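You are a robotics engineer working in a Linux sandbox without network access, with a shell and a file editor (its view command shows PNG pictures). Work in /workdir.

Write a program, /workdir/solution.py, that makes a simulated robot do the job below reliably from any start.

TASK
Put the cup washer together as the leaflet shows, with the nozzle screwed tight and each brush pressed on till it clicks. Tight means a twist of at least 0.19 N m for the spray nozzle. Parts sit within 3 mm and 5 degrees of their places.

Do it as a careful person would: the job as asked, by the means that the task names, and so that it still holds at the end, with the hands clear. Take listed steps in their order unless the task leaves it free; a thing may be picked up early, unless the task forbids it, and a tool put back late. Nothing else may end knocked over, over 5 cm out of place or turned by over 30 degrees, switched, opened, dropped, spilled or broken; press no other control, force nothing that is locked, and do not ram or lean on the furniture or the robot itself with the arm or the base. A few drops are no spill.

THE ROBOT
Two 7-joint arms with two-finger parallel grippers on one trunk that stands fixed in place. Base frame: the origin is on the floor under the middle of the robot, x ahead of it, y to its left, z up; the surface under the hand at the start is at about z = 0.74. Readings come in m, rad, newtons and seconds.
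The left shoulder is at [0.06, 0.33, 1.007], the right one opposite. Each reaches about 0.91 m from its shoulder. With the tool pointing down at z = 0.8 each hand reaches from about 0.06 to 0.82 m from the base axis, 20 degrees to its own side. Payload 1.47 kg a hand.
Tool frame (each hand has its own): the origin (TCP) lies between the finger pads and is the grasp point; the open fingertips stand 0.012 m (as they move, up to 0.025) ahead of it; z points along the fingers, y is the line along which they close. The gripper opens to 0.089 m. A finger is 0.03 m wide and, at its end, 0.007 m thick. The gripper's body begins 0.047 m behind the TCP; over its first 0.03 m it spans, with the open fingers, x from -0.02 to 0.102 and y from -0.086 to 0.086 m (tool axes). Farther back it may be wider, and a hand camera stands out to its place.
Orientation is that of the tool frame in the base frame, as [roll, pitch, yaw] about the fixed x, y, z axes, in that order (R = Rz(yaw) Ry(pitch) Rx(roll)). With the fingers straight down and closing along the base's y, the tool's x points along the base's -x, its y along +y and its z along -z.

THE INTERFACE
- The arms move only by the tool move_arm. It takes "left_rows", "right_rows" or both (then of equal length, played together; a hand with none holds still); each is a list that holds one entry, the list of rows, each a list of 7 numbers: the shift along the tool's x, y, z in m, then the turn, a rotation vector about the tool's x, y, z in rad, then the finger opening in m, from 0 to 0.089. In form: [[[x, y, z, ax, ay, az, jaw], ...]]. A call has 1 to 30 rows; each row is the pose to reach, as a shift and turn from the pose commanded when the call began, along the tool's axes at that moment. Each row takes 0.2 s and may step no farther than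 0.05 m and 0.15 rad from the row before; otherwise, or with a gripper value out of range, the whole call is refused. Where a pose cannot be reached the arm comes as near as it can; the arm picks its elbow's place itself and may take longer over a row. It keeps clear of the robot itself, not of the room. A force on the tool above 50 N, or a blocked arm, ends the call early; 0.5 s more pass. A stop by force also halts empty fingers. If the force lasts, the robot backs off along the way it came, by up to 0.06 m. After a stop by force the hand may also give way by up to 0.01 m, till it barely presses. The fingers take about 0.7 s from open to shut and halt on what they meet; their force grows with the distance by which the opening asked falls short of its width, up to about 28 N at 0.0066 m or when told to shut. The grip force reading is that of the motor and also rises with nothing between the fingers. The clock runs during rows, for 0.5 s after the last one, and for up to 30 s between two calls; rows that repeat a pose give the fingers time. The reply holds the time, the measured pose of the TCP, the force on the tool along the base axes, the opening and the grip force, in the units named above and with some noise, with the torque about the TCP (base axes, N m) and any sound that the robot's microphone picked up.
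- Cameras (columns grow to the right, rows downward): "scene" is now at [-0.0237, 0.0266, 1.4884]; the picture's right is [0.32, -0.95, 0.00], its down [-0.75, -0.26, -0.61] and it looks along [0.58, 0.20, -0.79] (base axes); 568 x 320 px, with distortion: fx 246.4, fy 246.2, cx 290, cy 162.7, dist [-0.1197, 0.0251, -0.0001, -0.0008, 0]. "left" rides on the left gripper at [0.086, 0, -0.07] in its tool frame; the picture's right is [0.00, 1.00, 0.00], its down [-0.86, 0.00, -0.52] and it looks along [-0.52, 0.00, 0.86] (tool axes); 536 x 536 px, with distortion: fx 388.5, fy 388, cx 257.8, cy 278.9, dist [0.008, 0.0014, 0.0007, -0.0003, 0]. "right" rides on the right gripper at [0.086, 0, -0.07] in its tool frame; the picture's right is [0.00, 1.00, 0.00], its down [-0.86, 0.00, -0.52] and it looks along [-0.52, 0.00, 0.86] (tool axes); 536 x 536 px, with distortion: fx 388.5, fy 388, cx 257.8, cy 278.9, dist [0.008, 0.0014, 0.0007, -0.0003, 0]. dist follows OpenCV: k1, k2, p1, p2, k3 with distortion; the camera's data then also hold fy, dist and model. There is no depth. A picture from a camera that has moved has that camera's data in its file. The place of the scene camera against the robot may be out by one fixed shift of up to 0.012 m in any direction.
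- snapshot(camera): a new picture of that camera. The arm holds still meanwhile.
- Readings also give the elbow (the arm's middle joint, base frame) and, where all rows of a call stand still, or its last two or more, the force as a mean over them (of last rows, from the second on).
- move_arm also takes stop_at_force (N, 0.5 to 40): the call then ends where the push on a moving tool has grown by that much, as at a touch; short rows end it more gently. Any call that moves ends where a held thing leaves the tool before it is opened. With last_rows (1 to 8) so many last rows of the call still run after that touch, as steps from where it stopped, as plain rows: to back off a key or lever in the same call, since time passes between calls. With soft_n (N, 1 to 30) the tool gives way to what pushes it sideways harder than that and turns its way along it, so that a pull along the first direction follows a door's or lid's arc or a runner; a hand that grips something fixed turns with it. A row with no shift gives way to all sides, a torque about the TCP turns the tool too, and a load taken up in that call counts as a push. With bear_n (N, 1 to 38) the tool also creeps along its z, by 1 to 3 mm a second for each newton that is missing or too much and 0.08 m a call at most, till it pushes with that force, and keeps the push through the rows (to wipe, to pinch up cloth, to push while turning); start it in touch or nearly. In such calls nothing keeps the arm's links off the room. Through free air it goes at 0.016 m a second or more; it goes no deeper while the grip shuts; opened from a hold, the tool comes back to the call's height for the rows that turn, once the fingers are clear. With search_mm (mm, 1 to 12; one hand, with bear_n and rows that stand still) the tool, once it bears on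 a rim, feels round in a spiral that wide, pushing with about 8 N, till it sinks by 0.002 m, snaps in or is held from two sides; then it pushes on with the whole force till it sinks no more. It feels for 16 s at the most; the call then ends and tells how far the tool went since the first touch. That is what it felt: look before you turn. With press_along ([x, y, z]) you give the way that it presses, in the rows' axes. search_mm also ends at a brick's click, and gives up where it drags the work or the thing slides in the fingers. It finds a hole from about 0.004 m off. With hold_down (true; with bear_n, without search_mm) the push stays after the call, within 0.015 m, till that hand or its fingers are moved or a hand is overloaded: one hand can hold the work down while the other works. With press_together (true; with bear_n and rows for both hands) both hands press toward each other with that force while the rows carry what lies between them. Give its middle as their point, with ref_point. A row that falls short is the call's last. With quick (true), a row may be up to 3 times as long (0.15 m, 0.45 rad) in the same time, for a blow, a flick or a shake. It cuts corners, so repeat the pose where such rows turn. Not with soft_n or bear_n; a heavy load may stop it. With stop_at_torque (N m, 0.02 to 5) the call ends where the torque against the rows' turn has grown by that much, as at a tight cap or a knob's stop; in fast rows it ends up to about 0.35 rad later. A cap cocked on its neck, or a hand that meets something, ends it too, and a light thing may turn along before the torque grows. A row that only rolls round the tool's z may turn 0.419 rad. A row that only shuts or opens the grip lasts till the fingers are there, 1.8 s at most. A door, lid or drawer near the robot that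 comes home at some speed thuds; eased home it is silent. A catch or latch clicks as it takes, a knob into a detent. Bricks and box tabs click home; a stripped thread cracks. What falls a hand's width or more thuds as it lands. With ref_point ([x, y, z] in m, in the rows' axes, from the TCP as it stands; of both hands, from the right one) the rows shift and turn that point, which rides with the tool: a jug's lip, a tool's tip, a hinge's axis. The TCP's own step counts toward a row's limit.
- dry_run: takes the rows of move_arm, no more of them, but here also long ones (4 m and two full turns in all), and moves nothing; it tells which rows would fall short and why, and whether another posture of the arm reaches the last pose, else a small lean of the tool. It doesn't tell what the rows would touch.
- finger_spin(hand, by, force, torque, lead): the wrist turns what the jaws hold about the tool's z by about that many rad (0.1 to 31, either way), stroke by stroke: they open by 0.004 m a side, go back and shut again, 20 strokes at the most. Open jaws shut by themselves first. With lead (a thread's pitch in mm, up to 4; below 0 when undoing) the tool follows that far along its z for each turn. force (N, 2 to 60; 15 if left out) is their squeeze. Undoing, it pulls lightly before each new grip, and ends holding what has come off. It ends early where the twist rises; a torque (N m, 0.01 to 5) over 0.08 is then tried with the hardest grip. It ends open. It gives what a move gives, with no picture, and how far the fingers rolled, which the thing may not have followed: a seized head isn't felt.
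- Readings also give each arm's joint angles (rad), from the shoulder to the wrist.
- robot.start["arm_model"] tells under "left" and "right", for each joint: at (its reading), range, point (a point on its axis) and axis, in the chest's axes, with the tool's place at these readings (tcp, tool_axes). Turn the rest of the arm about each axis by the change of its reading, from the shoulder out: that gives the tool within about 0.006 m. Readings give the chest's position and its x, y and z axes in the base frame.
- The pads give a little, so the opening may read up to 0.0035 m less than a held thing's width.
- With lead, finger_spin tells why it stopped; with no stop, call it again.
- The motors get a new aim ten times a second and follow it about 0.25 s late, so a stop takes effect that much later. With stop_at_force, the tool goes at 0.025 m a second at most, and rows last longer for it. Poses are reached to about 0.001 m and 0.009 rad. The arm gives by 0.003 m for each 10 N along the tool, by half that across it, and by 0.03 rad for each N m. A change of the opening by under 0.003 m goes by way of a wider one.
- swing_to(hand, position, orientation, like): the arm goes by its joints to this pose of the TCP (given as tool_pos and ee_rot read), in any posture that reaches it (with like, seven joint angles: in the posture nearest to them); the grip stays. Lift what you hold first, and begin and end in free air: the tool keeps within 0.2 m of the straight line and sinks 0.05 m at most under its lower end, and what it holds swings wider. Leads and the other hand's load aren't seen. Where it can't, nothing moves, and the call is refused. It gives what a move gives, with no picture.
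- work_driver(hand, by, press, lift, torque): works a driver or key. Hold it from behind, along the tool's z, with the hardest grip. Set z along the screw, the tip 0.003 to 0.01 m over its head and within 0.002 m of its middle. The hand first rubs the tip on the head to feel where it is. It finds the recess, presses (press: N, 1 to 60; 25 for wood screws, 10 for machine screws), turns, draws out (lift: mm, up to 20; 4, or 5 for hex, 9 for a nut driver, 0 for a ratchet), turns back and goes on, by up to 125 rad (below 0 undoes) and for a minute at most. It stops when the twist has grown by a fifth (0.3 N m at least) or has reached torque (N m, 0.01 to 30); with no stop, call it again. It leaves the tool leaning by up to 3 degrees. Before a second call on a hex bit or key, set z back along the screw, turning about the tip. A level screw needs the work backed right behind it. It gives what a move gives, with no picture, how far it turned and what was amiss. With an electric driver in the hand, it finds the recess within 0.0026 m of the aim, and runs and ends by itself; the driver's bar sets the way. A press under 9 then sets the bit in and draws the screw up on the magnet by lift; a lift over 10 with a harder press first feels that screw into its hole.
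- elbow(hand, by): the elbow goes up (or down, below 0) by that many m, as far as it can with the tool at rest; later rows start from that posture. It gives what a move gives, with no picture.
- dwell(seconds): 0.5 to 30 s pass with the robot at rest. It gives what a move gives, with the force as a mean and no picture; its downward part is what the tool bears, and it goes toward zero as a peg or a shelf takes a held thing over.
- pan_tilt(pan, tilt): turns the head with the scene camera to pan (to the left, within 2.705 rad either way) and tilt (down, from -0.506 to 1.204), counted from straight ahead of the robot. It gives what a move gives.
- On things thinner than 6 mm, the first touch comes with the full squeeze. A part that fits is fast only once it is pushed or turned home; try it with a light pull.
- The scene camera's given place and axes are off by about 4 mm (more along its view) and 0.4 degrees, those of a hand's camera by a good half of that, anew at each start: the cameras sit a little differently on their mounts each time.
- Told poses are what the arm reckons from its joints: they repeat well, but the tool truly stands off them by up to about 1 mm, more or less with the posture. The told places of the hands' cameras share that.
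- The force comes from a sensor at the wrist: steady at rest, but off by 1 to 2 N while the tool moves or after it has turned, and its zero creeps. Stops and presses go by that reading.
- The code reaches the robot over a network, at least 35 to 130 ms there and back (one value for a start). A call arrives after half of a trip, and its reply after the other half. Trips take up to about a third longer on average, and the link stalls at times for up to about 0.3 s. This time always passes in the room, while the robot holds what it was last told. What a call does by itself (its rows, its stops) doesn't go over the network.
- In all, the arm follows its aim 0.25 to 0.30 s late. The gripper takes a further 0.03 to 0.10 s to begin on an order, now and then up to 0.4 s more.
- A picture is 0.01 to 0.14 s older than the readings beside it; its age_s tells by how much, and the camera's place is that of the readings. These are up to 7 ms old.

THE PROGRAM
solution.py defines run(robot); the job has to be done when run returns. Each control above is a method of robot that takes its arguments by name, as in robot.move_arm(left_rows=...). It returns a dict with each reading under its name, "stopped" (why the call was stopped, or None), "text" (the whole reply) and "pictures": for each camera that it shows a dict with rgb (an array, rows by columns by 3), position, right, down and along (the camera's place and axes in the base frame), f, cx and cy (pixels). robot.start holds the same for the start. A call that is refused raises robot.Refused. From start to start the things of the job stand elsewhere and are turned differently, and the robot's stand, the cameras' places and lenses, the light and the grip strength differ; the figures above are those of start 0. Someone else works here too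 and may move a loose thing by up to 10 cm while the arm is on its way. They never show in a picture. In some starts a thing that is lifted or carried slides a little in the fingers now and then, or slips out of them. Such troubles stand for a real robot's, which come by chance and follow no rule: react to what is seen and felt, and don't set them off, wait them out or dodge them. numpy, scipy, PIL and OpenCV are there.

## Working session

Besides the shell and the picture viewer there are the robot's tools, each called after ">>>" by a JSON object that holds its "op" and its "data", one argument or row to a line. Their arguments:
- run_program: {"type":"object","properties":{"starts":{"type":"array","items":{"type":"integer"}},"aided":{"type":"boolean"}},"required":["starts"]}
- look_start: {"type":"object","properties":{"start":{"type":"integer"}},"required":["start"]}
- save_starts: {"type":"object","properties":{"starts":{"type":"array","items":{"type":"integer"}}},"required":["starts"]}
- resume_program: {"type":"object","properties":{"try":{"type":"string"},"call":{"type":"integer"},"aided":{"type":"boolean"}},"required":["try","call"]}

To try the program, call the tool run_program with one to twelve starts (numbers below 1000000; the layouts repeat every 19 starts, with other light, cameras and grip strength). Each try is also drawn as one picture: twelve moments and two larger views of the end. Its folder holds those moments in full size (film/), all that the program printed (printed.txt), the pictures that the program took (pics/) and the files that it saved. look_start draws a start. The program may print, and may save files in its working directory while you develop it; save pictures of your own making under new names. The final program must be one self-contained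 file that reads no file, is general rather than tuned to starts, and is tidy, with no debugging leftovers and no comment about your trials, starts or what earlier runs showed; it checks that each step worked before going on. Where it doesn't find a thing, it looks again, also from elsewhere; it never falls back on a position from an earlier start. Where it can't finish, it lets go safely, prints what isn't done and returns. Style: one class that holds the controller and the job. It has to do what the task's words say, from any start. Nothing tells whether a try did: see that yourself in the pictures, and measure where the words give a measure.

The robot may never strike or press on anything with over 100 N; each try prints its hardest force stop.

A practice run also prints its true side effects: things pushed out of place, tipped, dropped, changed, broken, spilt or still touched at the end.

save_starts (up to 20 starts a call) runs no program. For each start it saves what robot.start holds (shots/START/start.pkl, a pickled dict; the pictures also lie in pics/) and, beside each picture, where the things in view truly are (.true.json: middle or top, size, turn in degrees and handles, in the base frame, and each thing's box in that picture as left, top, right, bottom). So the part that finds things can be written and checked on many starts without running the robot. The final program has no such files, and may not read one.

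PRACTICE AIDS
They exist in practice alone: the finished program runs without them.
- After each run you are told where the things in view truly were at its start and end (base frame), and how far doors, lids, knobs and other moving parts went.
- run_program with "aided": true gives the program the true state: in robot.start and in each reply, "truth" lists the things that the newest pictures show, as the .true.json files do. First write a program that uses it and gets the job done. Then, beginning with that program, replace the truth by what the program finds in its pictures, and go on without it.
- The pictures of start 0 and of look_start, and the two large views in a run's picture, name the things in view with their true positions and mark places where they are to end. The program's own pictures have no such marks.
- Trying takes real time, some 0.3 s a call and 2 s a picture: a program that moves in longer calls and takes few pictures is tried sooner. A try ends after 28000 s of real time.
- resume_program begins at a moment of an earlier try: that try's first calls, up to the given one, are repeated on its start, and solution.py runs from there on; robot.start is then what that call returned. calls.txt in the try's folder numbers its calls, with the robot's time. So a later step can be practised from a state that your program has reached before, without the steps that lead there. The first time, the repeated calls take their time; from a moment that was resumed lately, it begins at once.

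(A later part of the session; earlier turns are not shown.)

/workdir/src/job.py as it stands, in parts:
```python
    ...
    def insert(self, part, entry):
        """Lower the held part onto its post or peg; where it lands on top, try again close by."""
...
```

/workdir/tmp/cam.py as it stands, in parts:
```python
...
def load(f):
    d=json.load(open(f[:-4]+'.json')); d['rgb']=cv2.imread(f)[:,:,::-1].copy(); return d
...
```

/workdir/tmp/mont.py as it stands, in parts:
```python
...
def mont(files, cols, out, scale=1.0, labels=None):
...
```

```bash
cd /workdir && cat src/job.py
```

```text
    # ------------------------------------------------------------------ surveying the table

    def clear_hands(self):
        """Park the right hand out of the way, and bring the left one up with its camera facing outward."""
        start = self.posture("right")
        above, parked = start.copy(), start.copy()
        above[2] = max(start[2], TABLE + 0.31)
        parked[:3] = SHOULDER["right"] + [0.3, -0.09, 0.09]
        parked[3] = np.clip(start[3], -2.1, 2.1)
        self.follow(np.array([start, above, parked]), 0.04, "right")
        start = self.posture()
        above = np.r_[start[0], min(start[1] - 0.04, SHOULDER["left"][1]), TABLE + 0.36, start[3:]]
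        ready = unpacked(pose(SHOULDER["left"] + [0.42, -0.05, 0.11], attitude(0, 0.35)), 0)
        if not self.follow(np.array([start, above, ready]), 0.04):
            raise RuntimeError("the left arm could not get over the table")
        self.upright_elbow()

    def overview(self, x, y):
        """Take a picture from high over this spot of the table."""
        goal = pose([x - 0.09, y, TABLE + 0.38], attitude(0, 0.35))
        while stretch(goal) > REACH:
            goal.p += 0.05 * (SHOULDER["left"] - goal.p) * [1, 1, 0]
        self.travel(goal)
        return self.snapshot()

    def find_base(self):
        """Find the washer's base, and at which of its ends the basin lies."""
        x, y = self.tool().p[:2] + [0.09, 0]
        for ahead, left in ((0, 0), (0, -0.2), (0.1, -0.05), (-0.1, -0.05), (0, -0.45)):
            view = self.overview(x + ahead, y + left)
            self.balance(view)
            found = self.seek([view], PLATE, view.place, 0.4)
            if found.score > PLATE.enough:
                ends = [found, pose(placed(found, [0.1764, 0, 0]), yaw=yaw_of(found) + np.pi)]
                rim = lathe(*[(r, 0.03) for r in np.arange(0.042, 0.056, 0.002)])
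                self.plate = max(ends, key=lambda end: self.share(view, "dots", placed(end, rim)))
                return view
        raise RuntimeError("the washer's base was not found")

    def map_room(self, views):
        """Model the wall along the table's left edge, and the leaflet or whatever else leans back behind the base."""
        post = self.plate.p
        grid, table, _ = self.top_view(views, "table", post, 0.5, 0.0, 0.005)
        pale = self.top_view(views, "pale", post, 0.5, 0.0, 0.005)[1]
        x, y = grid[:, 0, 0], grid[0, :, 1]
        beyond = (table[np.abs(x - post[0] + 0.05) < 0.12].mean(0) < 0.3) & (y > post[1] + 0.07)
        edge = y[beyond].min(initial=y[-1])
        self.room = [[post[0], edge + 1.02, 0, 2, 1, 0, 3, 0]]
        local = placed(inverse(self.plate), grid)
        base = (np.abs(local[..., 1]) < 0.09) & (np.abs(local[..., 0] - 0.088) < 0.022)
        paper = np.uint8((table < 0.3) & (pale > 0.5) & ~base & (grid[..., 0] > post[0] + 0.06))
        paper = cv2.morphologyEx(paper, cv2.MORPH_OPEN, np.ones((3, 3))) > 0
        for band in np.arange(y[0], edge, 0.03):
            rows = paper[:, np.abs(y - band) < 0.018].any(1)
            if rows.any():
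                self.room.append([x[rows].min() + 0.2, band, 0, 0.203, 0.018, 0, TABLE + 0.27, 0.5])

    def survey(self):
        """Map the table and make a first note of where every part lies."""
        views = [self.find_base()]
        views += [self.overview(self.plate.p[0], self.plate.p[1] - right) for right in (0.03, 0.32)]
        self.plate = self.fit(views[:2], PLATE, self.plate, [0.01, 0.01, 0, 0, 0, 0.05])
        self.map_room(views)
        self.spot_rest(views)
        if self.rest:
            self.count_brushes(views[-1])
        for part in self.parts[:3]:
            self.spot(part, views)
        self.calibrate(views[1:])

    def calibrate(self, views):
        """Look at the base from all sides, to learn both its exact pose and how the camera sits on the hand."""
        stands = [(0.146, 0.23, -90), (0, 0.15, -100), (0, 0.15, -10), (0, 0.15, 80), (0, 0.15, 150), (0.146, 0.23, 90)]
        for x, height, heading in stands:
            goal = pose(placed(self.plate, [x, 0, height]), attitude(np.radians(heading)))
            while stretch(goal) > REACH:
                goal.p[0] -= 0.01
            self.travel(goal)
            self.upright_elbow()
            views = views + [self.snapshot()]
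        self.plate = self.fit(views, PLATE, self.plate, [0.01, 0.01, 0, 0, 0, 0.03],
                              reaches=(14, 10, 7, 4, 3, 3), calibrate=True)
        if self.plate.quality < 0.6:
            raise RuntimeError("the washer's base could not be measured")
        seats = [[0, 0, 0.020], [0, 0, 0.036], [0, 0, 0.058]] + [[x, 0, DECK] for x in BASE_PEGS]
        for part, seat in zip(self.parts, seats):
            part.seat = joined(self.plate, pose(seat))

    # ------------------------------------------------------------------ finding the small parts

    def support(self, point):
        """The height over the table of what a loose part would lie on at this point."""
        x, y, _ = placed(inverse(self.plate), point)
        if np.hypot(x, y) < 0.045:
            return 0.02
        return DECK if -0.059 < x < 0.236 and abs(y) < 0.058 else 0.0

    def spot(self, part, views):
        """Note the best match for a small part in these wide pictures."""
        matches = []
        for view in views:
            shun = list(self.decoys)
            for _ in range(3):
                found = self.seek([view], part.shape, view.place + 0.4 * view.axes[2], 0.35, shun=shun)
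                if found.score < part.shape.enough:
                    break
                if part.shape is not NOZZLE or self.metallic(view, found):
                    matches.append(found)
                    break
                shun.append(found.p)
        part.frame = max(matches, key=lambda match: match.score, default=None)

    def metallic(self, view, frame):
        """Tell brass from yellow plastic: seen from above, its flank is darker than what it stands on."""
        flank, ground = (self.project(view, placed(frame, lathe(*[(r, z) for r in radii])))
                         for radii, z in (((0.005, 0.007, 0.009, 0.011), 0.012), ((0.025, 0.03), 0.0)))
        flank = flank[self.sample(self.look(view, "brass"), flank) > 0.9]
        own, around = (self.sample(self.look(view, "light"), pixels) for pixels in (flank, ground))
        return len(own) > 0 and np.percentile(own, 30) < 0.97 * np.percentile(around, 60)

    def wide_views(self):
        """Fresh pictures of the whole table, then from other sides of what may have been hidden."""
        x, y = self.plate.p[:2]
        self.set_jaw(OPEN)
        yield [self.overview(x, y - right) for right in (0.03, 0.32)]
        for heading in np.radians([-90, 90]):
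            for ahead, right in ((-0.14, -0.03), (0.02, 0.0), (0.0, 0.3), (-0.16, 0.25), (-0.08, 0.5)):
                yield [self.look_at(np.array([x + ahead, y - right, TABLE]), 0.38, heading)]

    def search(self, part):
        for views in self.wide_views():
            self.spot(part, views)
            if part.frame:
                return
        self.decoys = []
        raise RuntimeError(f"the {part.shape.name} was not found")

    def inspect(self, part):
        """Measure a small part from close by; tell how far that is from where it was thought to be."""
        view, shape, before = self.snapshot(), part.shape, part.frame
        if apart(before, part.seat) < 0.05:
            part.frame = self.seated(view, part)
            if part.frame:
                return 0.0
        found = self.seek([view], shape, before.p, 0.14, before.p[2] - TABLE, self.decoys)
        found = self.seek([view], shape, found.p, 0.08, self.support(found.p), self.decoys)
        part.frame = None
        if found.score < shape.enough:
            return np.inf
        fitted = self.measure(view, shape, found, shape.slack)
        if fitted.quality < 0.6 and shape is not NOZZLE:
            slack = np.array(shape.slack) * [2, 2, 5, 7, 7, 1]
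            starts = [self.seek([view], shape, found.p, 0.1, lift) for lift in (0.0, 0.01, 0.02, 0.035, 0.05)]
            fitted = max((self.measure(view, shape, start, slack) for start in starts), key=lambda f: f.quality)
        if fitted.quality > 0.45:
            part.frame = fitted
        elif apart(found, before) > 0.015:
            part.frame = found
        else:
            self.decoys.append(found.p)
            return np.inf
        return apart(part.frame, before)

    def seated(self, view, part):
        """The part's pose if the picture shows it down on the post, else None."""
        shape, seat = part.shape, part.seat
        found = self.seek([view], shape, seat.p, 0.08, seat.p[2] - TABLE)
        if found.score < shape.enough or apart(found, seat) > 0.006:
            return None
        found = self.measure(view, shape, found, np.array(shape.slack) * [1, 1, 0.3, 1, 1, 1])
        if found.quality < 0.45 or np.linalg.norm(found.p - seat.p) > 0.0028 or tilt_of(found) > 0.07:
            return None
        part.done = shape is not STAR or abs(wrap(6 * (yaw_of(found) - yaw_of(seat)))) / 6 < 0.055
        return found

    def approach_part(self, part):
        """Bring the open fingers just over a small part, following it until two looks agree; give the grip."""
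        for _ in range(10):
            if not part.frame:
                self.search(part)
            self.set_jaw(part.shape.jaw)
            try:
                grip = self.choose(self.grips(part), part.shape.jaw, 0.08, skip=part)
            except RuntimeError:
                self.decoys.append(part.frame.p)
                part.frame = None
                continue
            self.travel(raised(grip, 0.08))
            shift = self.inspect(part)
            if part.done:
                return None
            if shift < 0.004:
                self.move(raised(self.nearest_grip(part), 0.028))
                if self.inspect(part) < 0.002:
                    return self.nearest_grip(part)
                self.rise(0.05)
        raise RuntimeError(f"the {part.shape.name} could not be pinned down")

    # ------------------------------------------------------------------ finding the brushes

    def spot_rest(self, views):
        found = self.seek(views, REST, views[-1].place + 0.4 * views[-1].axes[2], 0.4)
        self.rest = found if found.score > REST.enough else None

    def count_brushes(self, view):
        """Note which brush stands on which peg of the rest: around a bare peg there is bright wood."""
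        waiting = [part for part in self.parts[3:] if not part.done]
        for part in waiting:
            part.frame = None
        top = placed(self.rest, block(np.linspace(-0.115, 0.115, 24), [-0.022, 0, 0.022], [DECK]))
        bright = np.percentile(self.sample(self.look(view, "light"), self.project(view, top)), 80)
        for x in REST_PEGS:
            foot = joined(self.rest, pose([x, 0, DECK]))
            ring = placed(foot, lathe((0.01, 0), (0.014, 0)))
            if self.share(view, "wood", ring) < 0.85 or self.share(view, "light", ring) < 0.4 * bright:
                blue = self.share(view, "blue", placed(foot, lathe((0.008, 0.06), (0.008, 0.1)))) > 0.15
                free = [part for part in waiting if not part.frame and (blue or part.shape is SHORT_BRUSH)]
                if free:
                    free[0].frame = foot

    def fit_rest(self, views, reaches):
        brushes = [placed(part.frame, lathe((0.028, 0), (0.028, part.shape.height)))
                   for part in self.parts[3:] if part.frame]
        return self.fit(views, REST, self.rest, [0.008, 0.008, 0, 0, 0, 0.04], brushes, reaches)

    def measure_rest(self, side):
        """Look at the rest from one of its long sides, where both its ends show; give the picture if it fits."""
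        if not self.rest:
            for views in self.wide_views():
                self.spot_rest(views)
                if self.rest:
                    break
            else:
                raise RuntimeError("the brush rest was not found")
        before = self.rest
        view = self.look_at(before.p, 0.4, yaw_of(before) + side * np.pi / 2)
        self.spot_rest([view])
        if not self.rest:
            return None
        for reaches in ((20, 12, 7), (7, 4, 3, 3)):
            self.count_brushes(view)
            self.rest = self.fit_rest([view], reaches)
        self.count_brushes(view)
        return view if self.rest.quality > 0.55 and apart(self.rest, before) < 0.04 else None

    def approach_brush(self, part):
        """Bring the open fingers just over a brush on the rest, as two looks agree on it; give the grip."""
        self.set_jaw(part.shape.jaw)
        for side in (1, 1, -1, 1, -1, 1):
            beside = self.measure_rest(side)
            if beside and part.frame:
                self.travel(raised(self.choose(self.grips(part), part.shape.jaw, 0.06, 0.0, part), 0.06))
                above = self.snapshot()
                again = self.fit_rest([above], (12, 7, 4, 3))
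                if again.quality > 0.45 and apart(again, self.rest) < 0.003:
                    self.rest = self.fit_rest([beside, above], (4, 3, 3))
                    self.count_brushes(beside)
                    if part.frame:
                        return self.nearest_grip(part)
        raise RuntimeError(f"no {part.shape.name} was found on the rest")

    # ------------------------------------------------------------------ handling parts

    @staticmethod
    def grip(part, heading, tilt):
        """The tool's pose for a grip across the part's axis, with the fingers' lower corners kept off the table."""
        shape = part.shape
        upright = pose(part.frame.p, part.frame.R @ turn(-yaw_of(part.frame) * UP))
        axes = (upright.R if tilt_of(upright) > 0.05 else np.eye(3)) @ attitude(heading, tilt)
        height = shape.grasp + (0.013 * abs(np.sin(tilt)) if shape.ahead else 0)
        goal = pose(placed(upright, height * UP) - shape.ahead * axes[:, 2], axes)
        goal.heading, goal.tilt = heading, tilt
        return goal

    def grips(self, part):
        tilts = (0, 10, -10, 20, -20) + ((30, -30) if part.shape in BRUSHES else ())
        return [self.grip(part, heading, tilt)
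                for tilt in np.radians(tilts) for heading in np.radians(np.arange(-180, 180, 7.5))]

    def nearest_grip(self, part):
        """The grip on the part as it lies now that is turned most like the tool."""
        return max(self.grips(part), key=lambda grip: np.sum(grip.R * self.tool().R))

    def take(self, part, grip):
        """Close the fingers on the part and lift it off what it stands on."""
        shape = part.shape
        self.move(pose([*grip.p[:2], self.tool().p[2] - 0.003], grip.R))
        self.move(grip, 0.004, stop_at_force=5)
        if np.linalg.norm(self.tool().p - grip.p) > 0.0035:
            raise RuntimeError(f"the fingers met something beside the {shape.name}")
        self.set_jaw(0.0)
        if abs(self.width() - shape.width) > 0.004:
            raise RuntimeError(f"the fingers did not close properly on the {shape.name}")
        part.source, part.hold = self.tool(), joined(inverse(self.tool()), part.frame)
        part.hold.p[1] = 0.0
        self.load = part
        on_post = apart(part.frame, self.plate) < 0.06
        self.rise(max(0.032, on_post * (TABLE + POST_TOP + 0.01 - part.frame.p[2])), 0.006)

    def held(self):
        """The pose of the part in the hand, measured anew in a picture."""
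        part, shape = self.load, self.load.shape
        expected = joined(self.tool(), part.hold)
        if shape in BRUSHES:
            return expected
        view = self.snapshot()
        found = self.measure(view, shape, expected, shape.slack)
        if found.quality < 0.6:
            slides = [pose(expected.p + slide * view.tool.R[:, 0], expected.R) for slide in (-0.008, 0, 0.008)]
            slack = np.array(shape.slack) * [1, 1, 2, 4, 4, 2]
            found = max((self.measure(view, shape, start, slack) for start in slides), key=lambda f: f.quality)
        if found.quality < 0.4:
            raise RuntimeError(f"the {shape.name} could not be made out between the fingers")
        part.hold = joined(inverse(view.tool), found)
        return found

    def line_up(self, part, entry):
        """Carry the held part to just over the height entry, upright and right over its seat; give the tool's pose."""
        shape, seat = part.shape, part.seat

        def setting(steps):
            return joined(pose(seat.p, yaw=yaw_of(seat) + steps * shape.pitch), inverse(part.hold))

        height, prefer = entry + 0.012 - seat.p[2], np.pi / 2 if shape is NOZZLE else None
        self.held()
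        settings = [setting(steps) for steps in range(round(2 * np.pi / shape.pitch))]
        self.load = None
        try:
            goal = self.choose(settings, shape.width + 0.02, height + 0.02, prefer, part)
        finally:
            self.load = part
        self.travel(raised(goal, height + 0.006))
        for _ in range(4):
            self.move(raised(goal, height))
            frame = self.held()
            goal = setting(round((yaw_of(frame) - yaw_of(seat)) / shape.pitch))
            if apart(frame, seat) < 0.0015 and np.trace(goal.R.T @ self.tool().R) > 3 - 0.03 ** 2:
                return goal
        raise RuntimeError(f"the {shape.name} would not line up")

    def insert(self, part, entry):
        """Lower the held part onto its post or peg; where it lands on top, try again close by."""
        goal = self.line_up(part, entry)
        depth, force = entry - part.seat.p[2], 8 if part.shape in BRUSHES else 4
        offsets = [np.zeros(3)] + [radius * attitude(angle)[:, 0] for radius, count in ((0.002, 6), (0.004, 10))
                                   for angle in np.arange(count) * 2 * np.pi / count]
        for offset in offsets:
            self.move(pose(goal.p + offset + (depth + 0.005) * UP, goal.R))
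            before, left = np.inf, depth + 0.005
            while left > 0.002 and left < before - 0.0003:
                self.move(raised(self.tool(), -left - 0.002), 0.002, stop_at_force=force)
                before, left = left, self.tool().p[2] - goal.p[2]
            if left < max(0.5 * depth, depth - 0.008):
                return
            self.rise(0.005)
        raise RuntimeError(f"the {part.shape.name} would not go on")

    def release(self):
        """Open the fingers and take them up and away from what they held."""
        part, self.load = self.load, None
        if part:
            part.frame = joined(self.tool(), part.hold)
        self.set_jaw(part.shape.width + 0.02 if part else max(self.jaw["left"], min(OPEN, self.width() + 0.02)))
        self.rise(0.06)

    def let_go(self):
        """After a setback, put what is held back where it came from, and get the hand free."""
        try:
            if self.load:
                source = self.load.source
                self.rise(0.04)
                self.travel(raised(source, 0.035))
                self.move(raised(source, -0.002), 0.002, stop_at_force=4)
        except (RuntimeError, self.robot.Refused):
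            if self.load:
                self.move(raised(self.tool(), -0.2), 0.004, stop_at_force=4)
        finally:
            if self.load or self.jaw["left"] == 0 or self.gaps(self.tool(), self.body(OPEN), self.obstacles()).min() < 0.01:
                self.release()

    # ------------------------------------------------------------------ the job

    def put_on_post(self, part):
        grip = self.approach_part(part)
        if part.done:
            return
        self.take(part, grip)
        self.insert(part, TABLE + POST_TOP)
        self.release()
        self.upright_elbow()
        self.inspect(part)
        if not part.done:
            raise RuntimeError(f"the {part.shape.name} is not seated on the post")

    def screw_on(self, part):
        """Set the nozzle on the post and turn it down, stroke by stroke, with the camera clear of the leaflet."""
        if not part.done:
            self.put_on_post(part)
        start = pose(self.plate.p + 0.082 * UP, attitude(bearing(self.plate.p) + ROLL_LIMIT))
        self.set_jaw(0.038)
        self.travel(raised(start, 0.05))
        self.upright_elbow()
        for _ in range(24):
            self.move(start, 0.01)
            self.move(start)
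            reply = self.call("finger_spin", hand="left", by=2.0, force=15, torque=TWIST, lead=1.5)
            if reply["stopped"] or "stopped" in reply["text"]:
                break
        tight = "rose to the torque" in reply["text"]
        self.stay()
        self.rise(0.06)
        down = self.measure(self.snapshot(), NOZZLE, raised(self.plate, NOZZLE_TIGHT), NOZZLE.slack)
        if down.quality < 0.45:
            part.done = False
        if not (tight and part.done and apart(down, self.plate) < 0.002):
            raise RuntimeError("the nozzle is not screwed down tight")

    def press_on(self, part):
        self.take(part, self.approach_brush(part))
        self.clicked = False
        self.insert(part, TABLE + PEG_TOP)
        for force in (12, 18, 25):
            self.stay(6, bear_n=force, press_along=(-UP @ self.tool().R).tolist())
            if self.clicked:
                break
        else:
            raise RuntimeError(f"the {part.shape.name} did not click")
        part.done = True
        self.release()

    def persist(self, step, *arguments):
        """Do a step; after a setback get the hand free and begin it again, a few times."""
        for tries_left in reversed(range(6)):
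            try:
                return step(*arguments)
            except (RuntimeError, self.robot.Refused) as setback:
                print(f"Setback: {setback}.")
                self.let_go()
                if not tries_left:
                    raise

    def run(self):
        strainer, star, nozzle, tall, inner, outer = self.parts
        steps = [("find the washer's base", self.survey),
                 ("put the strainer on", self.put_on_post, strainer),
                 ("put the star on", self.put_on_post, star),
                 ("screw the nozzle tight", self.screw_on, nozzle),
                 ("press the tall brush on", self.press_on, tall),
                 ("press the inner short brush on", self.press_on, inner),
                 ("press the outer short brush on", self.press_on, outer)]
        try:
            self.clear_hands()
            while steps:
                self.persist(*steps[0][1:])
                steps.pop(0)
            print("The cup washer is put together.")
        except (RuntimeError, self.robot.Refused) as setback:
            print(f"Gave up: {setback}. Not done: {'; '.join(step[0] for step in steps)}.")
        try:
            if self.plate:
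                self.overview(self.plate.p[0], self.plate.p[1] - 0.1)
        except (RuntimeError, self.robot.Refused) as setback:
            print(f"The hand stays where it is: {setback}.")
```

```bash
cd /workdir && cat src/dev.py && cat tmp/ed.py tmp/rep.py tmp/vt.py tmp/mont.py && ls runs | tail -30
```

```text
class Dev(CupWasher):
    def __init__(s, robot):
        super().__init__(robot); s.k=0; s.out=open('log.txt','w'); s.truth=robot.start.get('truth',[]); s.elb=9; s.tag='survey'; s.notes=[]
    def log(s,*a): print('%6.1f'%s.state['time_s'],*a,file=s.out,flush=True)
    def call(s,control,**k):
        try: return super().call(control,**k)
        finally:
            ex=[l[:170] for l in s.state['text'].split('\n') if not l.startswith(('time_s','left_','right_','chest','head','stops so far','hardest')) and 'joints allow' not in l and 'changed by as much' not in l]
            if s.room: s.elb=min(s.elb,s.room[0][1]-1-s.state['left_elbow'][1])
            if ex: s.log('  !',control,ex,np.round(s.tool().p,4),'w',s.width(),'tq',s.state['left_torque'][2])
            for l in ex:
                if 'leant' in l or 'blocked' in l or 'out of reach' in l: s.notes.append('%.0f %s'%(s.state['time_s'],l[:70]))
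    def snapshot(s):
        import json,sys
        o=s.robot.snapshot(camera='left'); p=o['pictures']['left']; s.truth=o.get('truth',[]); s.k+=1
        tag=s.tag+'_'+sys._getframe(1).f_code.co_name
        cv2.imwrite(f'd{s.k:03d}_{tag}.png',p['rgb'][:,:,::-1])
        d={k:(np.asarray(v).tolist()) for k,v in p.items() if k!='rgb'}
        d.update(truth=s.truth,tool=s.state['left_tool_pos'],rot=s.state['left_ee_rot'],width=s.width(),mount=s.mount.tolist(),cast=s.cast,plate=s.plate and [*s.plate.p,yaw_of(s.plate)],hold=s.load and [s.load.hold.p.tolist(),s.load.hold.R.tolist()])
        json.dump(d,open(f'd{s.k:03d}_{tag}.json','w'))
        s.log('  pic',s.k,tag,np.round(s.tool().p,3),'hd %.0f tilt %.0f'%(np.degrees(s.posture()[3]),np.degrees(tilt_of(s.tool()))),'J3 %.2f'%s.state['left_joint angles'][2])
        return s.view_of(p,s.tool(),s.width())
    def cmp(s,what,part,f):
        if f is None: return s.log(what,part.shape.name,None)
        c=placed(f,[0,0,part.shape.height/2]); T=[t for t in s.truth if t['name'].endswith(part.shape.name)]
        t=min(T,key=lambda t:np.linalg.norm(t['centre']-c)) if T else None
        s.log(what,part.shape.name,np.round(f.p,4),'yaw %.1f tilt %.1f q %.2f s %.2f'%(np.degrees(yaw_of(f)),np.degrees(tilt_of(f)),getattr(f,'quality',-1),getattr(f,'score',-1)),t and ('err',np.round((c-t['centre'])*1000,1),t['yaw'],t['tilt']))
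    def inspect(s,part):
        r=super().inspect(part); s.cmp('inspect %.4f done=%s'%(r,part.done),part,part.frame); return r
    def spot(s,part,views):
        super().spot(part,views); s.cmp('spot',part,part.frame)
    def held(s):
        if s.load.shape in BRUSHES and 'DEVPIC': s.snapshot()
        f=super().held(); s.cmp('held',s.load,f); return f
    def take(s,part,grip):
        s.cmp('take',part,part.frame); s.log('   grip hd %.0f tilt %.0f gap %.3f'%(np.degrees(grip.heading),np.degrees(grip.tilt),s.gaps(grip,s.body(part.shape.jaw),s.obstacles(part)).min()))
        super().take(part,grip); s.log('   took',np.round(part.source.p-grip.p,4),'w',s.width(),'g',s.state['left_grip_force'])
    def insert(s,part,entry):
        t=s.state['time_s']; super().insert(part,entry); f=joined(s.tool(),part.hold); s.log('inserted',part.shape.name,np.round((f.p-part.seat.p)*1000,1),'tool',np.round((f.p-part.seat.p)*[1,1,0]@s.tool().R*1000,1)[:2],'F',s.state['left_force'])
    def rise(s,h,step=0.02):
        if h==0.005: s.notes.append('peck '+s.tag); s.log('   peck',np.round((joined(s.tool(),s.load.hold).p-s.load.seat.p)*1000,1))
        super().rise(h,step)
    def fit_rest(s,views,reaches):
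        f=super().fit_rest(views,reaches); s.log('   rest',len(views),np.round(f.p[:2],4),'%.1f q%.2f'%(np.degrees(yaw_of(f)),f.quality),[p.frame is not None for p in s.parts[3:]]); return f
    def calibrate(s,views):
        super().calibrate(views); s.log('plate',np.round(s.plate.p,4),'%.2f q%.2f'%(np.degrees(yaw_of(s.plate)),s.plate.quality),'mount',np.round(s.mount*1000,1),'wall %.3f'%(s.room[0][1]-1-s.plate.p[1]),'leaflet','%.3f'%min([r[0]-r[3]-s.plate.p[0] for r in s.room[1:]],default=9))
    def measure(s,view,shape,frame,slack):
        f=super().measure(view,shape,frame,slack); s.log('     meas',np.round((f.p-frame.p)*1000,1),'q%.2f'%f.quality); return f
    def move(s,goal,step=0.02,**k):
        r=super().move(goal,step,**k)
        if k and s.load and s.load.seat: s.log('   push',np.round((joined(s.tool(),s.load.hold).p-s.load.seat.p)*1000,1),s.state['left_force'])
        return r
    def follow(s,way,step,hand='left',**k):
        if len(way)>10: s.log('   travel',np.round(way[-1,:3],3),'top %.3f'%way[:,2].max(),'hd %.0f'%np.degrees(way[-1,3]))
        return super().follow(way,step,hand,**k)
    def persist(s,step,*a):
        if a: s.tag=a[0].shape.name.split()[0]
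        s.log('STEP',step.__name__,s.tag); return super().persist(step,*a)
    def let_go(s):
        import sys
        s.log('SETBACK',sys.exc_info()[1]); super().let_go()


def run(robot):
    d=Dev(robot); d.run(); print('elbow %.3f t %.0f pics %d'%(d.elb,d.state['time_s'],d.k),d.notes[:8])
def sub(fn,a,b):
    fn='/workdir/src/'+fn+'.py'
    s=open(fn).read(); assert s.count(a)==1,(fn,a,s.count(a)); open(fn,'w').write(s.replace(a,b))
def method(fn,name,new):
    """replace a whole method"""
    import re
    fn='/workdir/src/'+fn+'.py'; s=open(fn).read()
    m=re.search(r'^(    @staticmethod\n)?    def '+name+r'\(.*?(?=^    def |^    @|^    # ---|\Z)',s,re.S|re.M); assert m,name
    open(fn,'w').write(s[:m.start()]+new+('\n' if m.end()<len(s) and new else '')+s[m.end():])
import glob,sys,re
n=sys.argv[1]; pat=sys.argv[2]
for r in sorted(glob.glob(f'/workdir/runs/{n}_*')):
    print('==',r.split('/')[-1])
    for l in open(r+'/log.txt'):
        if re.search(pat,l): print(l.rstrip().replace('array','')[:int(sys.argv[3]) if len(sys.argv)>3 else 170])
import sys,glob,json,pickle,os; sys.path.insert(0,'/workdir/tmp')
from mont import *
exec(open('/workdir/tmp/lib.py').read())
np.set_printoptions(precision=2,suppress=True,linewidth=170)
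RUNS=sorted(glob.glob('/workdir/runs/009*')+glob.glob('/workdir/runs/010*'))
def neww():
    return CupWasher(SimpleNamespace(start=None))
def lv(w,fn):
    d=json.load(open(fn[:-4]+'.json')); d['rgb']=cv2.imread(fn)[:,:,::-1]
    if 'mount' in d and not getattr(w,'keep',0):
        w.mount=np.array(d['mount']); w.cast=d['cast']
        if d['plate']: w.plate=pose(d['plate'][:3],yaw=d['plate'][3])
    v=w.view_of(d,pose(d['tool'],Rotation.from_euler('xyz',d['rot']).as_matrix()),d['width']); v.d=d; v.fn=fn; return v
def vs(w,r,tag): return [lv(w,f) for f in sorted(glob.glob(f'{r}/d*_{tag}.png'))]
def tr(v,name,near=None):
    c=[t for t in v.d['truth'] if name in t['name']]
    if near is not None: c.sort(key=lambda t:np.linalg.norm(np.array(t['centre'][:2])-near[:2]))
    return c[0] if c else None
def draw(w,v,shape,frame,covers=(),half=None,k=2,look=False):
    pts,n,found,st=w.edges(v,shape,frame,covers,3); px=w.project(v,placed(frame,pts))
    im=np.uint8(255*(v.rgb[:,:,::-1]/255)**0.7) if not look else cv2.cvtColor(np.uint8(np.clip(w.look(v,shape.look),0,1)*200),cv2.COLOR_GRAY2BGR)
    o=np.zeros(2) if half is None else np.round(w.project(v,frame.p+[0,0,0.008]))-half
    sz=536 if half is None else 2*half
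    im=cv2.warpAffine(np.ascontiguousarray(im),np.array([[k,0,-o[0]*k],[0,k,-o[1]*k]],float),(int(sz*k),int(sz*k)),flags=cv2.INTER_CUBIC)
    for p,f,s in zip(px,found,st):
        cv2.circle(im,tuple(np.int32((p-o)*k*16)),10,(0,255,0),-1,cv2.LINE_AA,4)
        if s>0.3: cv2.circle(im,tuple(np.int32((f-o)*k*16)),10,(255,0,255),-1,cv2.LINE_AA,4)
    return im
def show(r,ks,cols=4,scale=0.7):
    f=[glob.glob(f'{r}/d%03d_*.png'%k)[0] for k in ks]
    mont([cv2.imread(x)[::-1,::-1] for x in f],cols,'/workdir/tmp/a.png',scale,[x.split('/')[-1] for x in f])
import cv2, numpy as np, sys
def mont(files, cols, out, scale=1.0, labels=None):
    ims=[cv2.imread(f) if isinstance(f,str) else f for f in files]
    ims=[cv2.resize(i,None,fx=scale,fy=scale,interpolation=cv2.INTER_AREA if scale<1 else cv2.INTER_CUBIC) for i in ims]
    h=max(i.shape[0] for i in ims); w=max(i.shape[1] for i in ims)
    rows=(len(ims)+cols-1)//cols
    M=np.zeros((rows*h,cols*w,3),np.uint8)
    for k,i in enumerate(ims):
        i=i.copy()
        if labels: cv2.putText(i,str(labels[k]),(3,14),0,0.5,(0,255,255),1)
        M[k//cols*h:k//cols*h+i.shape[0],k%cols*w:k%cols*w+i.shape[1]]=i
    cv2.imwrite(out,M)
008_start1
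009_start3
010_start0
010_start10
010_start11
010_start12
010_start13
010_start2
010_start4
010_start5
010_start6
010_start7
010_start8
010_start9
011_start6
012_start5
013_start0
013_start10
014_start1
014_start11
014_start12
014_start13
014_start2
014_start3
014_start4
014_start5
014_start6
014_start7
014_start8
014_start9
```

```bash
cd /workdir && for s in 2 5 6; do echo "=== $s"; awk '/STEP screw_on/{f=1} f' runs/014_start$s/log.txt | head -42 | cut -c1-230 | sed 's/array//g'; done
```

```text
=== 2
 109.2 STEP screw_on nozzle
 110.8    travel [ 0.532 -0.02   0.847] top 0.939 hd -15
 115.8   pic 22 nozzle_inspect [ 0.531 -0.02   0.847] hd -15 tilt 0 J3 0.27
 115.8      meas [-2.3  0.5  0. ] q1.00
 115.8 inspect 0.0056 done=False nozzle [ 0.5264 -0.0186  0.74  ] yaw 0.0 tilt 0.0 q 1.00 s -1.00 ('err', ([0.4, 0.4, 0. ]), 153.0, 0)
 115.8    travel [ 0.526 -0.019  0.848] top 0.848 hd -15
 117.3   pic 23 nozzle_inspect [ 0.527 -0.018  0.848] hd -15 tilt 0 J3 0.28
 117.3      meas [-1.7 -0.   0. ] q1.00
 117.3 inspect 0.0003 done=False nozzle [ 0.5266 -0.0186  0.74  ] yaw 0.0 tilt 0.0 q 1.00 s -1.00 ('err', ([0.6, 0.4, 0. ]), 153.0, 0)
 118.9   pic 24 nozzle_inspect [ 0.526 -0.018  0.795] hd -15 tilt 0 J3 0.25
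 118.9      meas [-2.1  0.   0. ] q1.00
 118.9 inspect 0.0001 done=False nozzle [ 0.5265 -0.0186  0.74  ] yaw 0.0 tilt 0.0 q 1.00 s -1.00 ('err', ([0.5, 0.4, 0. ]), 153.0, 0)
 118.9 take nozzle [ 0.5265 -0.0186  0.74  ] yaw 0.0 tilt 0.0 q 1.00 s -1.00 ('err', ([0.5, 0.4, 0. ]), 153.0, 0)
 118.9    grip hd -15 tilt 0 gap 0.029
 125.2    took [0.0002 0.0003 0.0006] w 0.0248 g 22.8
 125.2   pic 25 nozzle_held [ 0.527 -0.019  0.8  ] hd -15 tilt 0 J3 0.26
 125.2      meas [0.4 0.2 0. ] q0.96
 125.2 held nozzle [ 0.527  -0.0188  0.772 ] yaw -0.0 tilt 0.0 q 0.96 s -1.00 ('err', ([1. , 0.2, 0. ]), 153.0, 0)
 125.2    travel [0.576 0.404 0.849] top 0.943 hd 95
 127.4   ! move_arm ['stopped in row 7 (left hand): the held thing left the tool; the commanded pose is now the measured one'] [0.5327 0.0393 0.9183] w 0.0 tq -0.01
 127.4 SETBACK the nozzle slipped out of the fingers
 131.0    travel [0.532 0.035 0.849] top 0.976 hd -105
 135.1   pic 26 nozzle_inspect [0.532 0.034 0.85 ] hd -105 tilt 10 J3 0.41
 135.1      meas [-2.1 -7.4  0. ] q1.00
 135.1 inspect 0.0912 done=False nozzle [ 0.5452 -0.0508  0.74  ] yaw 0.0 tilt 0.0 q 1.00 s -1.00 ('err', ([ 1.2, -1.8,  0. ]), -117.0, 180)
 135.1    travel [ 0.545 -0.051  0.848] top 0.850 hd -105
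 137.3   pic 27 nozzle_inspect [ 0.546 -0.05   0.848] hd -105 tilt 0 J3 0.46
 137.3      meas [-2.3 -0.4  0. ] q0.15
 137.3 inspect inf done=False nozzle None
 138.7    travel [0.486 0.374 1.12 ] top 1.120 hd 0
 143.9   pic 28 nozzle_overview [0.485 0.374 1.12 ] hd 0 tilt 20 J3 0.06
 143.9    travel [0.486 0.084 1.12 ] top 1.120 hd 0
 147.4   pic 29 nozzle_overview [0.486 0.083 1.12 ] hd 0 tilt 20 J3 0.63
 147.4 spot nozzle None
 147.4    travel [0.436 0.323 0.995] top 1.119 hd -90
 151.8   pic 30 nozzle_look_at [0.436 0.324 0.996] hd -90 tilt 0 J3 -0.01
 151.8 spot nozzle None
 151.8    travel [0.596 0.293 0.995] top 0.996 hd -90
 154.6   pic 31 nozzle_look_at [0.596 0.294 0.995] hd -90 tilt 0 J3 0.02
 154.6 spot nozzle None
 154.6    travel [ 0.576 -0.007  0.995] top 0.995 hd -90
 158.5   pic 32 nozzle_look_at [ 0.576 -0.006  0.995] hd -90 tilt 0 J3 0.20
=== 5
 109.2 STEP screw_on nozzle
 110.9    travel [ 0.647 -0.121  0.849] top 0.975 hd -8
 116.4   pic 24 nozzle_inspect [ 0.648 -0.121  0.847] hd -7 tilt 10 J3 0.26
 116.4      meas [-1. -0.  0.] q1.00
 116.4 inspect 0.0023 done=False nozzle [ 0.6491 -0.1208  0.74  ] yaw 0.0 tilt 0.0 q 1.00 s -1.00 ('err', ([-0.9, -0.8,  0. ]), -45.0, 0)
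 118.2   pic 25 nozzle_inspect [ 0.645 -0.12   0.798] hd -7 tilt 10 J3 0.24
 118.2      meas [-1.3  0.5  0. ] q1.00
 118.2 inspect 0.0006 done=False nozzle [ 0.6488 -0.1213  0.74  ] yaw 0.0 tilt 0.0 q 1.00 s -1.00 ('err', ([-1.2, -1.3,  0. ]), -45.0, 0)
 118.2 take nozzle [ 0.6488 -0.1213  0.74  ] yaw 0.0 tilt 0.0 q 1.00 s -1.00 ('err', ([-1.2, -1.3,  0. ]), -45.0, 0)
 118.2    grip hd -7 tilt 10 gap 0.029
 124.8   ! move_arm ['stopped in row 7 (left hand): the held thing left the tool; the commanded pose is now the measured one'] [ 0.6446 -0.1205  0.8011] w 0.0 tq 0.0
 124.8 SETBACK the nozzle slipped out of the fingers
 129.3    travel [ 0.645 -0.121  0.849] top 0.861 hd -8
 130.6   pic 26 nozzle_inspect [ 0.645 -0.121  0.849] hd -7 tilt 10 J3 0.24
 130.6      meas [-0.9  0.9  0. ] q1.00
 130.6 inspect 0.0009 done=False nozzle [ 0.6479 -0.1212  0.74  ] yaw 0.0 tilt 0.0 q 1.00 s -1.00 ('err', ([-0.1, -1.2,  0. ]), -45.0, 0)
 132.7   pic 27 nozzle_inspect [ 0.643 -0.121  0.797] hd -8 tilt 10 J3 0.23
 132.7      meas [-1.  0.  0.] q1.00
 132.7 inspect 0.0000 done=False nozzle [ 0.6479 -0.1212  0.74  ] yaw 0.0 tilt 0.0 q 1.00 s -1.00 ('err', ([-0.1, -1.2,  0. ]), -45.0, 0)
 132.7 take nozzle [ 0.6479 -0.1212  0.74  ] yaw 0.0 tilt 0.0 q 1.00 s -1.00 ('err', ([-0.1, -1.2,  0. ]), -45.0, 0)
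 132.7    grip hd -7 tilt 10 gap 0.029
 139.4    took [-0.0003 -0.0002 -0.0002] w 0.024 g 27.8
 139.4   pic 28 nozzle_held [ 0.643 -0.121  0.801] hd -7 tilt 10 J3 0.22
 139.4      meas [ 0.3 -0.6 -0. ] q1.00
 139.4 held nozzle [ 0.6482 -0.1218  0.7719] yaw 0.0 tilt 0.1 q 1.00 s -1.00 ('err', ([ 0.2, -1.8, -0.1]), -45.0, 0)
 139.4    travel [0.575 0.297 0.85 ] top 0.977 hd 93
 146.3   pic 29 nozzle_held [0.575 0.298 0.844] hd 93 tilt 10 J3 -0.16
 146.3      meas [-0.7  0.8  0. ] q1.00
 146.3 held nozzle [0.5747 0.3032 0.8152] yaw 100.0 tilt 0.3 q 1.00 s -1.00 ('err', ([0.8, 0.3, 2.2]), 56.0, 2)
 149.1    push [0.5 0.4 5.4] [-1.5, 0.8, 0.4]
 150.6    push [0.2 0.5 1.9] [-0.2, 0.2, -0.1]
 150.6 inserted nozzle [0.2 0.5 1.9] tool [0.5 0.3] F [-0.2, 0.2, -0.1]
 153.2   pic 30 nozzle_inspect [0.576 0.297 0.889] hd 93 tilt 10 J3 -0.12
 153.2      meas [-0.7 -0.1  0. ] q1.00
 153.2 inspect 0.0000 done=True nozzle [0.5759 0.3023 0.798 ] yaw 0.0 tilt 0.0 q 1.00 s -1.00 ('err', ([ 0.9, -0.7,  0. ]), 56.0, 0)
 154.5    travel [0.576 0.302 0.872] top 0.889 hd 147
 169.2   ! finger_spin ['fingers rolled: 2.007', 'strokes: 2'] [0.5757 0.3025 0.8215] w 0.0381 tq 0.0
 181.9   ! finger_spin ['fingers rolled: 2.007', 'strokes: 2'] [0.5755 0.3029 0.8217] w 0.0376 tq 0.0
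 194.6   ! finger_spin ['fingers rolled: 2.007', 'strokes: 2'] [0.5756 0.3028 0.821 ] w 0.0372 tq 0.01
 207.6   ! finger_spin ['fingers rolled: 2.007', 'strokes: 2'] [0.5754 0.3029 0.8211] w 0.0376 tq 0.0
 220.6   ! finger_spin ['fingers rolled: 2.007', 'strokes: 2'] [0.5755 0.3029 0.8219] w 0.0381 tq 0.0
 233.6   ! finger_spin ['fingers rolled: 2.007', 'strokes: 2'] [0.5752 0.3026 0.8216] w 0.0381 tq 0.01
=== 6
 131.5 STEP screw_on nozzle
 133.3    travel [0.421 0.248 0.847] top 0.870 hd -8
 136.7   pic 21 nozzle_inspect [0.422 0.248 0.848] hd -7 tilt 0 J3 0.24
 136.7      meas [-1.2  0.1  0. ] q1.00
 136.7 inspect 0.0047 done=False nozzle [0.4184 0.2525 0.74  ] yaw 0.0 tilt 0.0 q 1.00 s -1.00 ('err', ([-0.6, -0.5,  0. ]), 69.0, 0)
 136.7    travel [0.418 0.252 0.848] top 0.848 hd -7
 138.5   pic 22 nozzle_inspect [0.418 0.252 0.848] hd -8 tilt 0 J3 0.23
 138.5      meas [-1.   0.5  0. ] q1.00
 138.5 inspect 0.0005 done=False nozzle [0.4184 0.2529 0.74  ] yaw 0.0 tilt 0.0 q 1.00 s -1.00 ('err', ([-0.6, -0.1,  0. ]), 69.0, 0)
 140.2   pic 23 nozzle_inspect [0.417 0.253 0.795] hd -8 tilt 0 J3 0.24
 140.2      meas [-0.8  0.6  0. ] q1.00
 140.2 inspect 0.0004 done=False nozzle [0.4186 0.2525 0.74  ] yaw 0.0 tilt 0.0 q 1.00 s -1.00 ('err', ([-0.4, -0.5,  0. ]), 69.0, 0)
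 140.2 take nozzle [0.4186 0.2525 0.74  ] yaw 0.0 tilt 0.0 q 1.00 s -1.00 ('err', ([-0.4, -0.5,  0. ]), 69.0, 0)
 140.2    grip hd -7 tilt 0 gap 0.029
 147.2    took [-0.0003  0.0003 -0.0008] w 0.024 g 27.9
 147.2   pic 24 nozzle_held [0.418 0.253 0.8  ] hd -8 tilt 0 J3 0.24
 147.2      meas [-0.1 -0.4  0. ] q1.00
 147.2 held nozzle [0.4184 0.2527 0.7728] yaw 0.0 tilt 0.0 q 1.00 s -1.00 ('err', ([-0.6, -0.3, -0.2]), 67.0, 0)
 147.2    travel [0.624 0.402 0.848] top 0.858 hd 92
 150.3   ! move_arm ['stopped in row 10 (left hand): the held thing left the tool; the commanded pose is now the measured one'] [0.5372 0.341  0.8369] w 0.0 tq 0.0
 150.3 SETBACK the nozzle slipped out of the fingers
 154.1    travel [0.529 0.343 0.85 ] top 0.897 hd -15
 157.3   pic 25 nozzle_inspect [0.529 0.344 0.85 ] hd -15 tilt 20 J3 0.12
 157.3      meas [2.6 1.1 0. ] q0.67
 157.3 inspect 0.0170 done=False nozzle [0.5393 0.3239 0.74  ] yaw 0.0 tilt 0.0 q 0.67 s -1.00 ('err', ([5.3, 1.9, 0. ]), -98.0, 129)
 157.3    travel [0.531 0.327 0.85 ] top 0.850 hd -22
 159.2   pic 26 nozzle_inspect [0.532 0.326 0.851] hd -22 tilt 20 J3 0.14
 159.2      meas [3.  2.5 0. ] q0.83
 159.2 inspect 0.0015 done=False nozzle [0.5394 0.3254 0.74  ] yaw 0.0 tilt 0.0 q 0.83 s -1.00 ('err', ([5.4, 3.4, 0. ]), -98.0, 129)
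 161.1   pic 27 nozzle_inspect [0.531 0.33  0.798] hd -23 tilt 20 J3 0.20
 161.1      meas [3.5 2.5 0. ] q0.92
 161.1 inspect 0.0007 done=False nozzle [0.5398 0.3259 0.74  ] yaw 0.0 tilt 0.0 q 0.92 s -1.00 ('err', ([5.8, 3.9, 0. ]), -98.0, 129)
 161.1 take nozzle [0.5398 0.3259 0.74  ] yaw 0.0 tilt 0.0 q 0.92 s -1.00 ('err', ([5.8, 3.9, 0. ]), -98.0, 129)
 161.1    grip hd -22 tilt 20 gap 0.003
 168.3    took [ 0.0005 -0.0005 -0.0003] w 0.028 g 28.3
 168.3   pic 28 nozzle_held [0.532 0.329 0.802] hd -23 tilt 20 J3 0.19
 168.3      meas [-5.7 -5.7 -0. ] q0.40
 168.3      meas [5.5 1.8 0. ] q0.40
 168.3      meas [-5.7 -5.7 -0. ] q0.40
 168.3      meas [0.  0.4 0. ] q0.18
 168.3 SETBACK the nozzle could not be made out between the fingers
 170.1    travel [0.532 0.329 0.805] top 0.843 hd -23
```

```bash
cd /workdir && python tmp/rep.py 014 'SETBACK|left the tool|slip|thud' 200 | head -80
```

```text
== 014_start1
  71.5 SETBACK the strainer slipped out of the fingers
 525.8 SETBACK the short brush would not go on
== 014_start11
== 014_start12
 437.7 SETBACK the tall brush would not go on
== 014_start13
== 014_start2
  74.4 SETBACK the strainer is not seated on the post
 127.4   ! move_arm ['stopped in row 7 (left hand): the held thing left the tool; the commanded pose is now the measured one'] [0.5327 0.0393 0.9183] w 0.0 tq -0.01
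 127.4 SETBACK the nozzle slipped out of the fingers
 201.0 SETBACK there is no clear way for the hand
 231.7 SETBACK there is no clear way for the hand
 263.0 SETBACK there is no clear way for the hand
 294.4 SETBACK there is no clear way for the hand
 325.8 SETBACK there is no clear way for the hand
== 014_start3
== 014_start4
  76.0 SETBACK the strainer is not seated on the post
== 014_start5
 124.8   ! move_arm ['stopped in row 7 (left hand): the held thing left the tool; the commanded pose is now the measured one'] [ 0.6446 -0.1205  0.8011] w 0.0 tq 0.0
 124.8 SETBACK the nozzle slipped out of the fingers
== 014_start6
  79.3 SETBACK the strainer is not seated on the post
 150.3   ! move_arm ['stopped in row 10 (left hand): the held thing left the tool; the commanded pose is now the measured one'] [0.5372 0.341  0.8369] w 0.0 tq 0.0
 150.3 SETBACK the nozzle slipped out of the fingers
 168.3 SETBACK the nozzle could not be made out between the fingers
 196.7   ! move_arm ['stopped in row 17 (left hand): the held thing left the tool; the commanded pose is now the measured one'] [0.6224 0.3949 0.8622] w 0.0 tq 0.0
 196.7 SETBACK the nozzle slipped out of the fingers
 211.2 SETBACK the fingers met something beside the nozzle
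 411.8 SETBACK the nozzle could not be pinned down
 634.5 SETBACK the nozzle could not be pinned down
== 014_start7
  76.5 SETBACK the strainer is not seated on the post
== 014_start8
== 014_start9
```

```bash
cd /workdir && ls shots | head -30; python - <<'E'
import json,glob,numpy as np,cv2,pickle
ims=[]
for s in range(19):
    T={}
    for f in glob.glob(f'shots/{s}/pics/*.true.json')+glob.glob(f'shots/{s}/*.true.json'):
        d=json.load(open(f)); d=d if isinstance(d,list) else d.get('things',d)
        for t in d: T[t['name'],tuple(np.round(t.get('centre',t.get('top',[0,0])),2))]=t
    if s==0:
        for k,t in T.items(): print({a:b for a,b in t.items() if a not in('box',)})
    im=np.full((300,420,3),255,np.uint8)
    P=lambda x,y:(int(420-(y+0.5)*330),int(300-(x-0.05)*330))
    for k,t in T.items():
        c=t.get('centre',t.get('top')); sz=t['size']; a=np.radians(t.get('yaw',0)); R=np.array([[np.cos(a),-np.sin(a)],[np.sin(a),np.cos(a)]])
        pts=np.array([P(*(np.array(c[:2])+R@np.array([i*sz[0]/2,j*sz[1]/2]))) for i,j in((1,1),(1,-1),(-1,-1),(-1,1))])
        col={'nozzle':(0,160,220),'star':(0,0,255),'brush':(255,0,0),'strain':(0,150,0)}
        cc=[v for n,v in col.items() if n in t['name']]
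        cv2.polylines(im,[pts],True,cc[0] if cc else (90,90,90),1)
    cv2.circle(im,P(0.06,0.33),4,(0,0,0),-1); cv2.putText(im,str(s),(5,15),0,0.5,(0,0,0)); cv2.rectangle(im,(0,0),(419,299),(0,0,0))
    ims.append(im)
import sys; sys.path.insert(0,'tmp'); from mont import mont
mont(ims,4,'tmp/a.png',0.85)
E
```

```text
0
1
10
11
12
13
14
15
16
17
18
2
3
4
5
6
7
8
9
{'name': 'round strainer', 'centre': [0.466, 0.49, 0.748], 'size': [0.091, 0.091, 0.016], 'yaw': -27.0, 'tilt': 0, 'foot_top_z': [0.74, 0.756]}
{'name': 'rinser star', 'centre': [0.43, 0.28, 0.748], 'size': [0.086, 0.078, 0.016], 'yaw': -62.0, 'tilt': 0, 'foot_top_z': [0.74, 0.756]}
{'name': 'spray nozzle', 'centre': [0.404, 0.024, 0.751], 'size': [0.025, 0.024, 0.022], 'yaw': -69.0, 'tilt': 0, 'foot_top_z': [0.74, 0.762]}
{'name': 'short brush', 'centre': [0.385, 0.128, 0.818], 'size': [0.049, 0.049, 0.125], 'yaw': 81.0, 'tilt': 0, 'foot_top_z': [0.756, 0.881]}
{'name': 'tall brush', 'centre': [0.559, 0.101, 0.836], 'size': [0.049, 0.049, 0.16], 'yaw': 81.0, 'tilt': 0, 'foot_top_z': [0.756, 0.916]}
{'name': 'short brush', 'centre': [0.472, 0.115, 0.818], 'size': [0.049, 0.049, 0.125], 'yaw': 81.0, 'tilt': 0, 'foot_top_z': [0.756, 0.881]}
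{'name': 'brush rest', 'centre': [0.472, 0.115, 0.755], 'size': [0.06, 0.25, 0.03], 'yaw': -99.0, 'tilt': 0, 'foot_top_z': [0.74, 0.77]}
{'name': 'red line plug', 'centre': [0.6, -0.133, 0.748], 'size': [0.016, 0.016, 0.053], 'yaw': -18.0, 'tilt': 90, 'foot_top_z': [0.74, 0.756]}
{'name': 'blue line plug', 'centre': [0.654, -0.133, 0.748], 'size': [0.016, 0.016, 0.053], 'yaw': -18.0, 'tilt': 90, 'foot_top_z': [0.74, 0.756]}
{'name': 'yellow line plug', 'centre': [0.708, -0.133, 0.748], 'size': [0.016, 0.016, 0.053], 'yaw': -18.0, 'tilt': 90, 'foot_top_z': [0.74, 0.756]}
```

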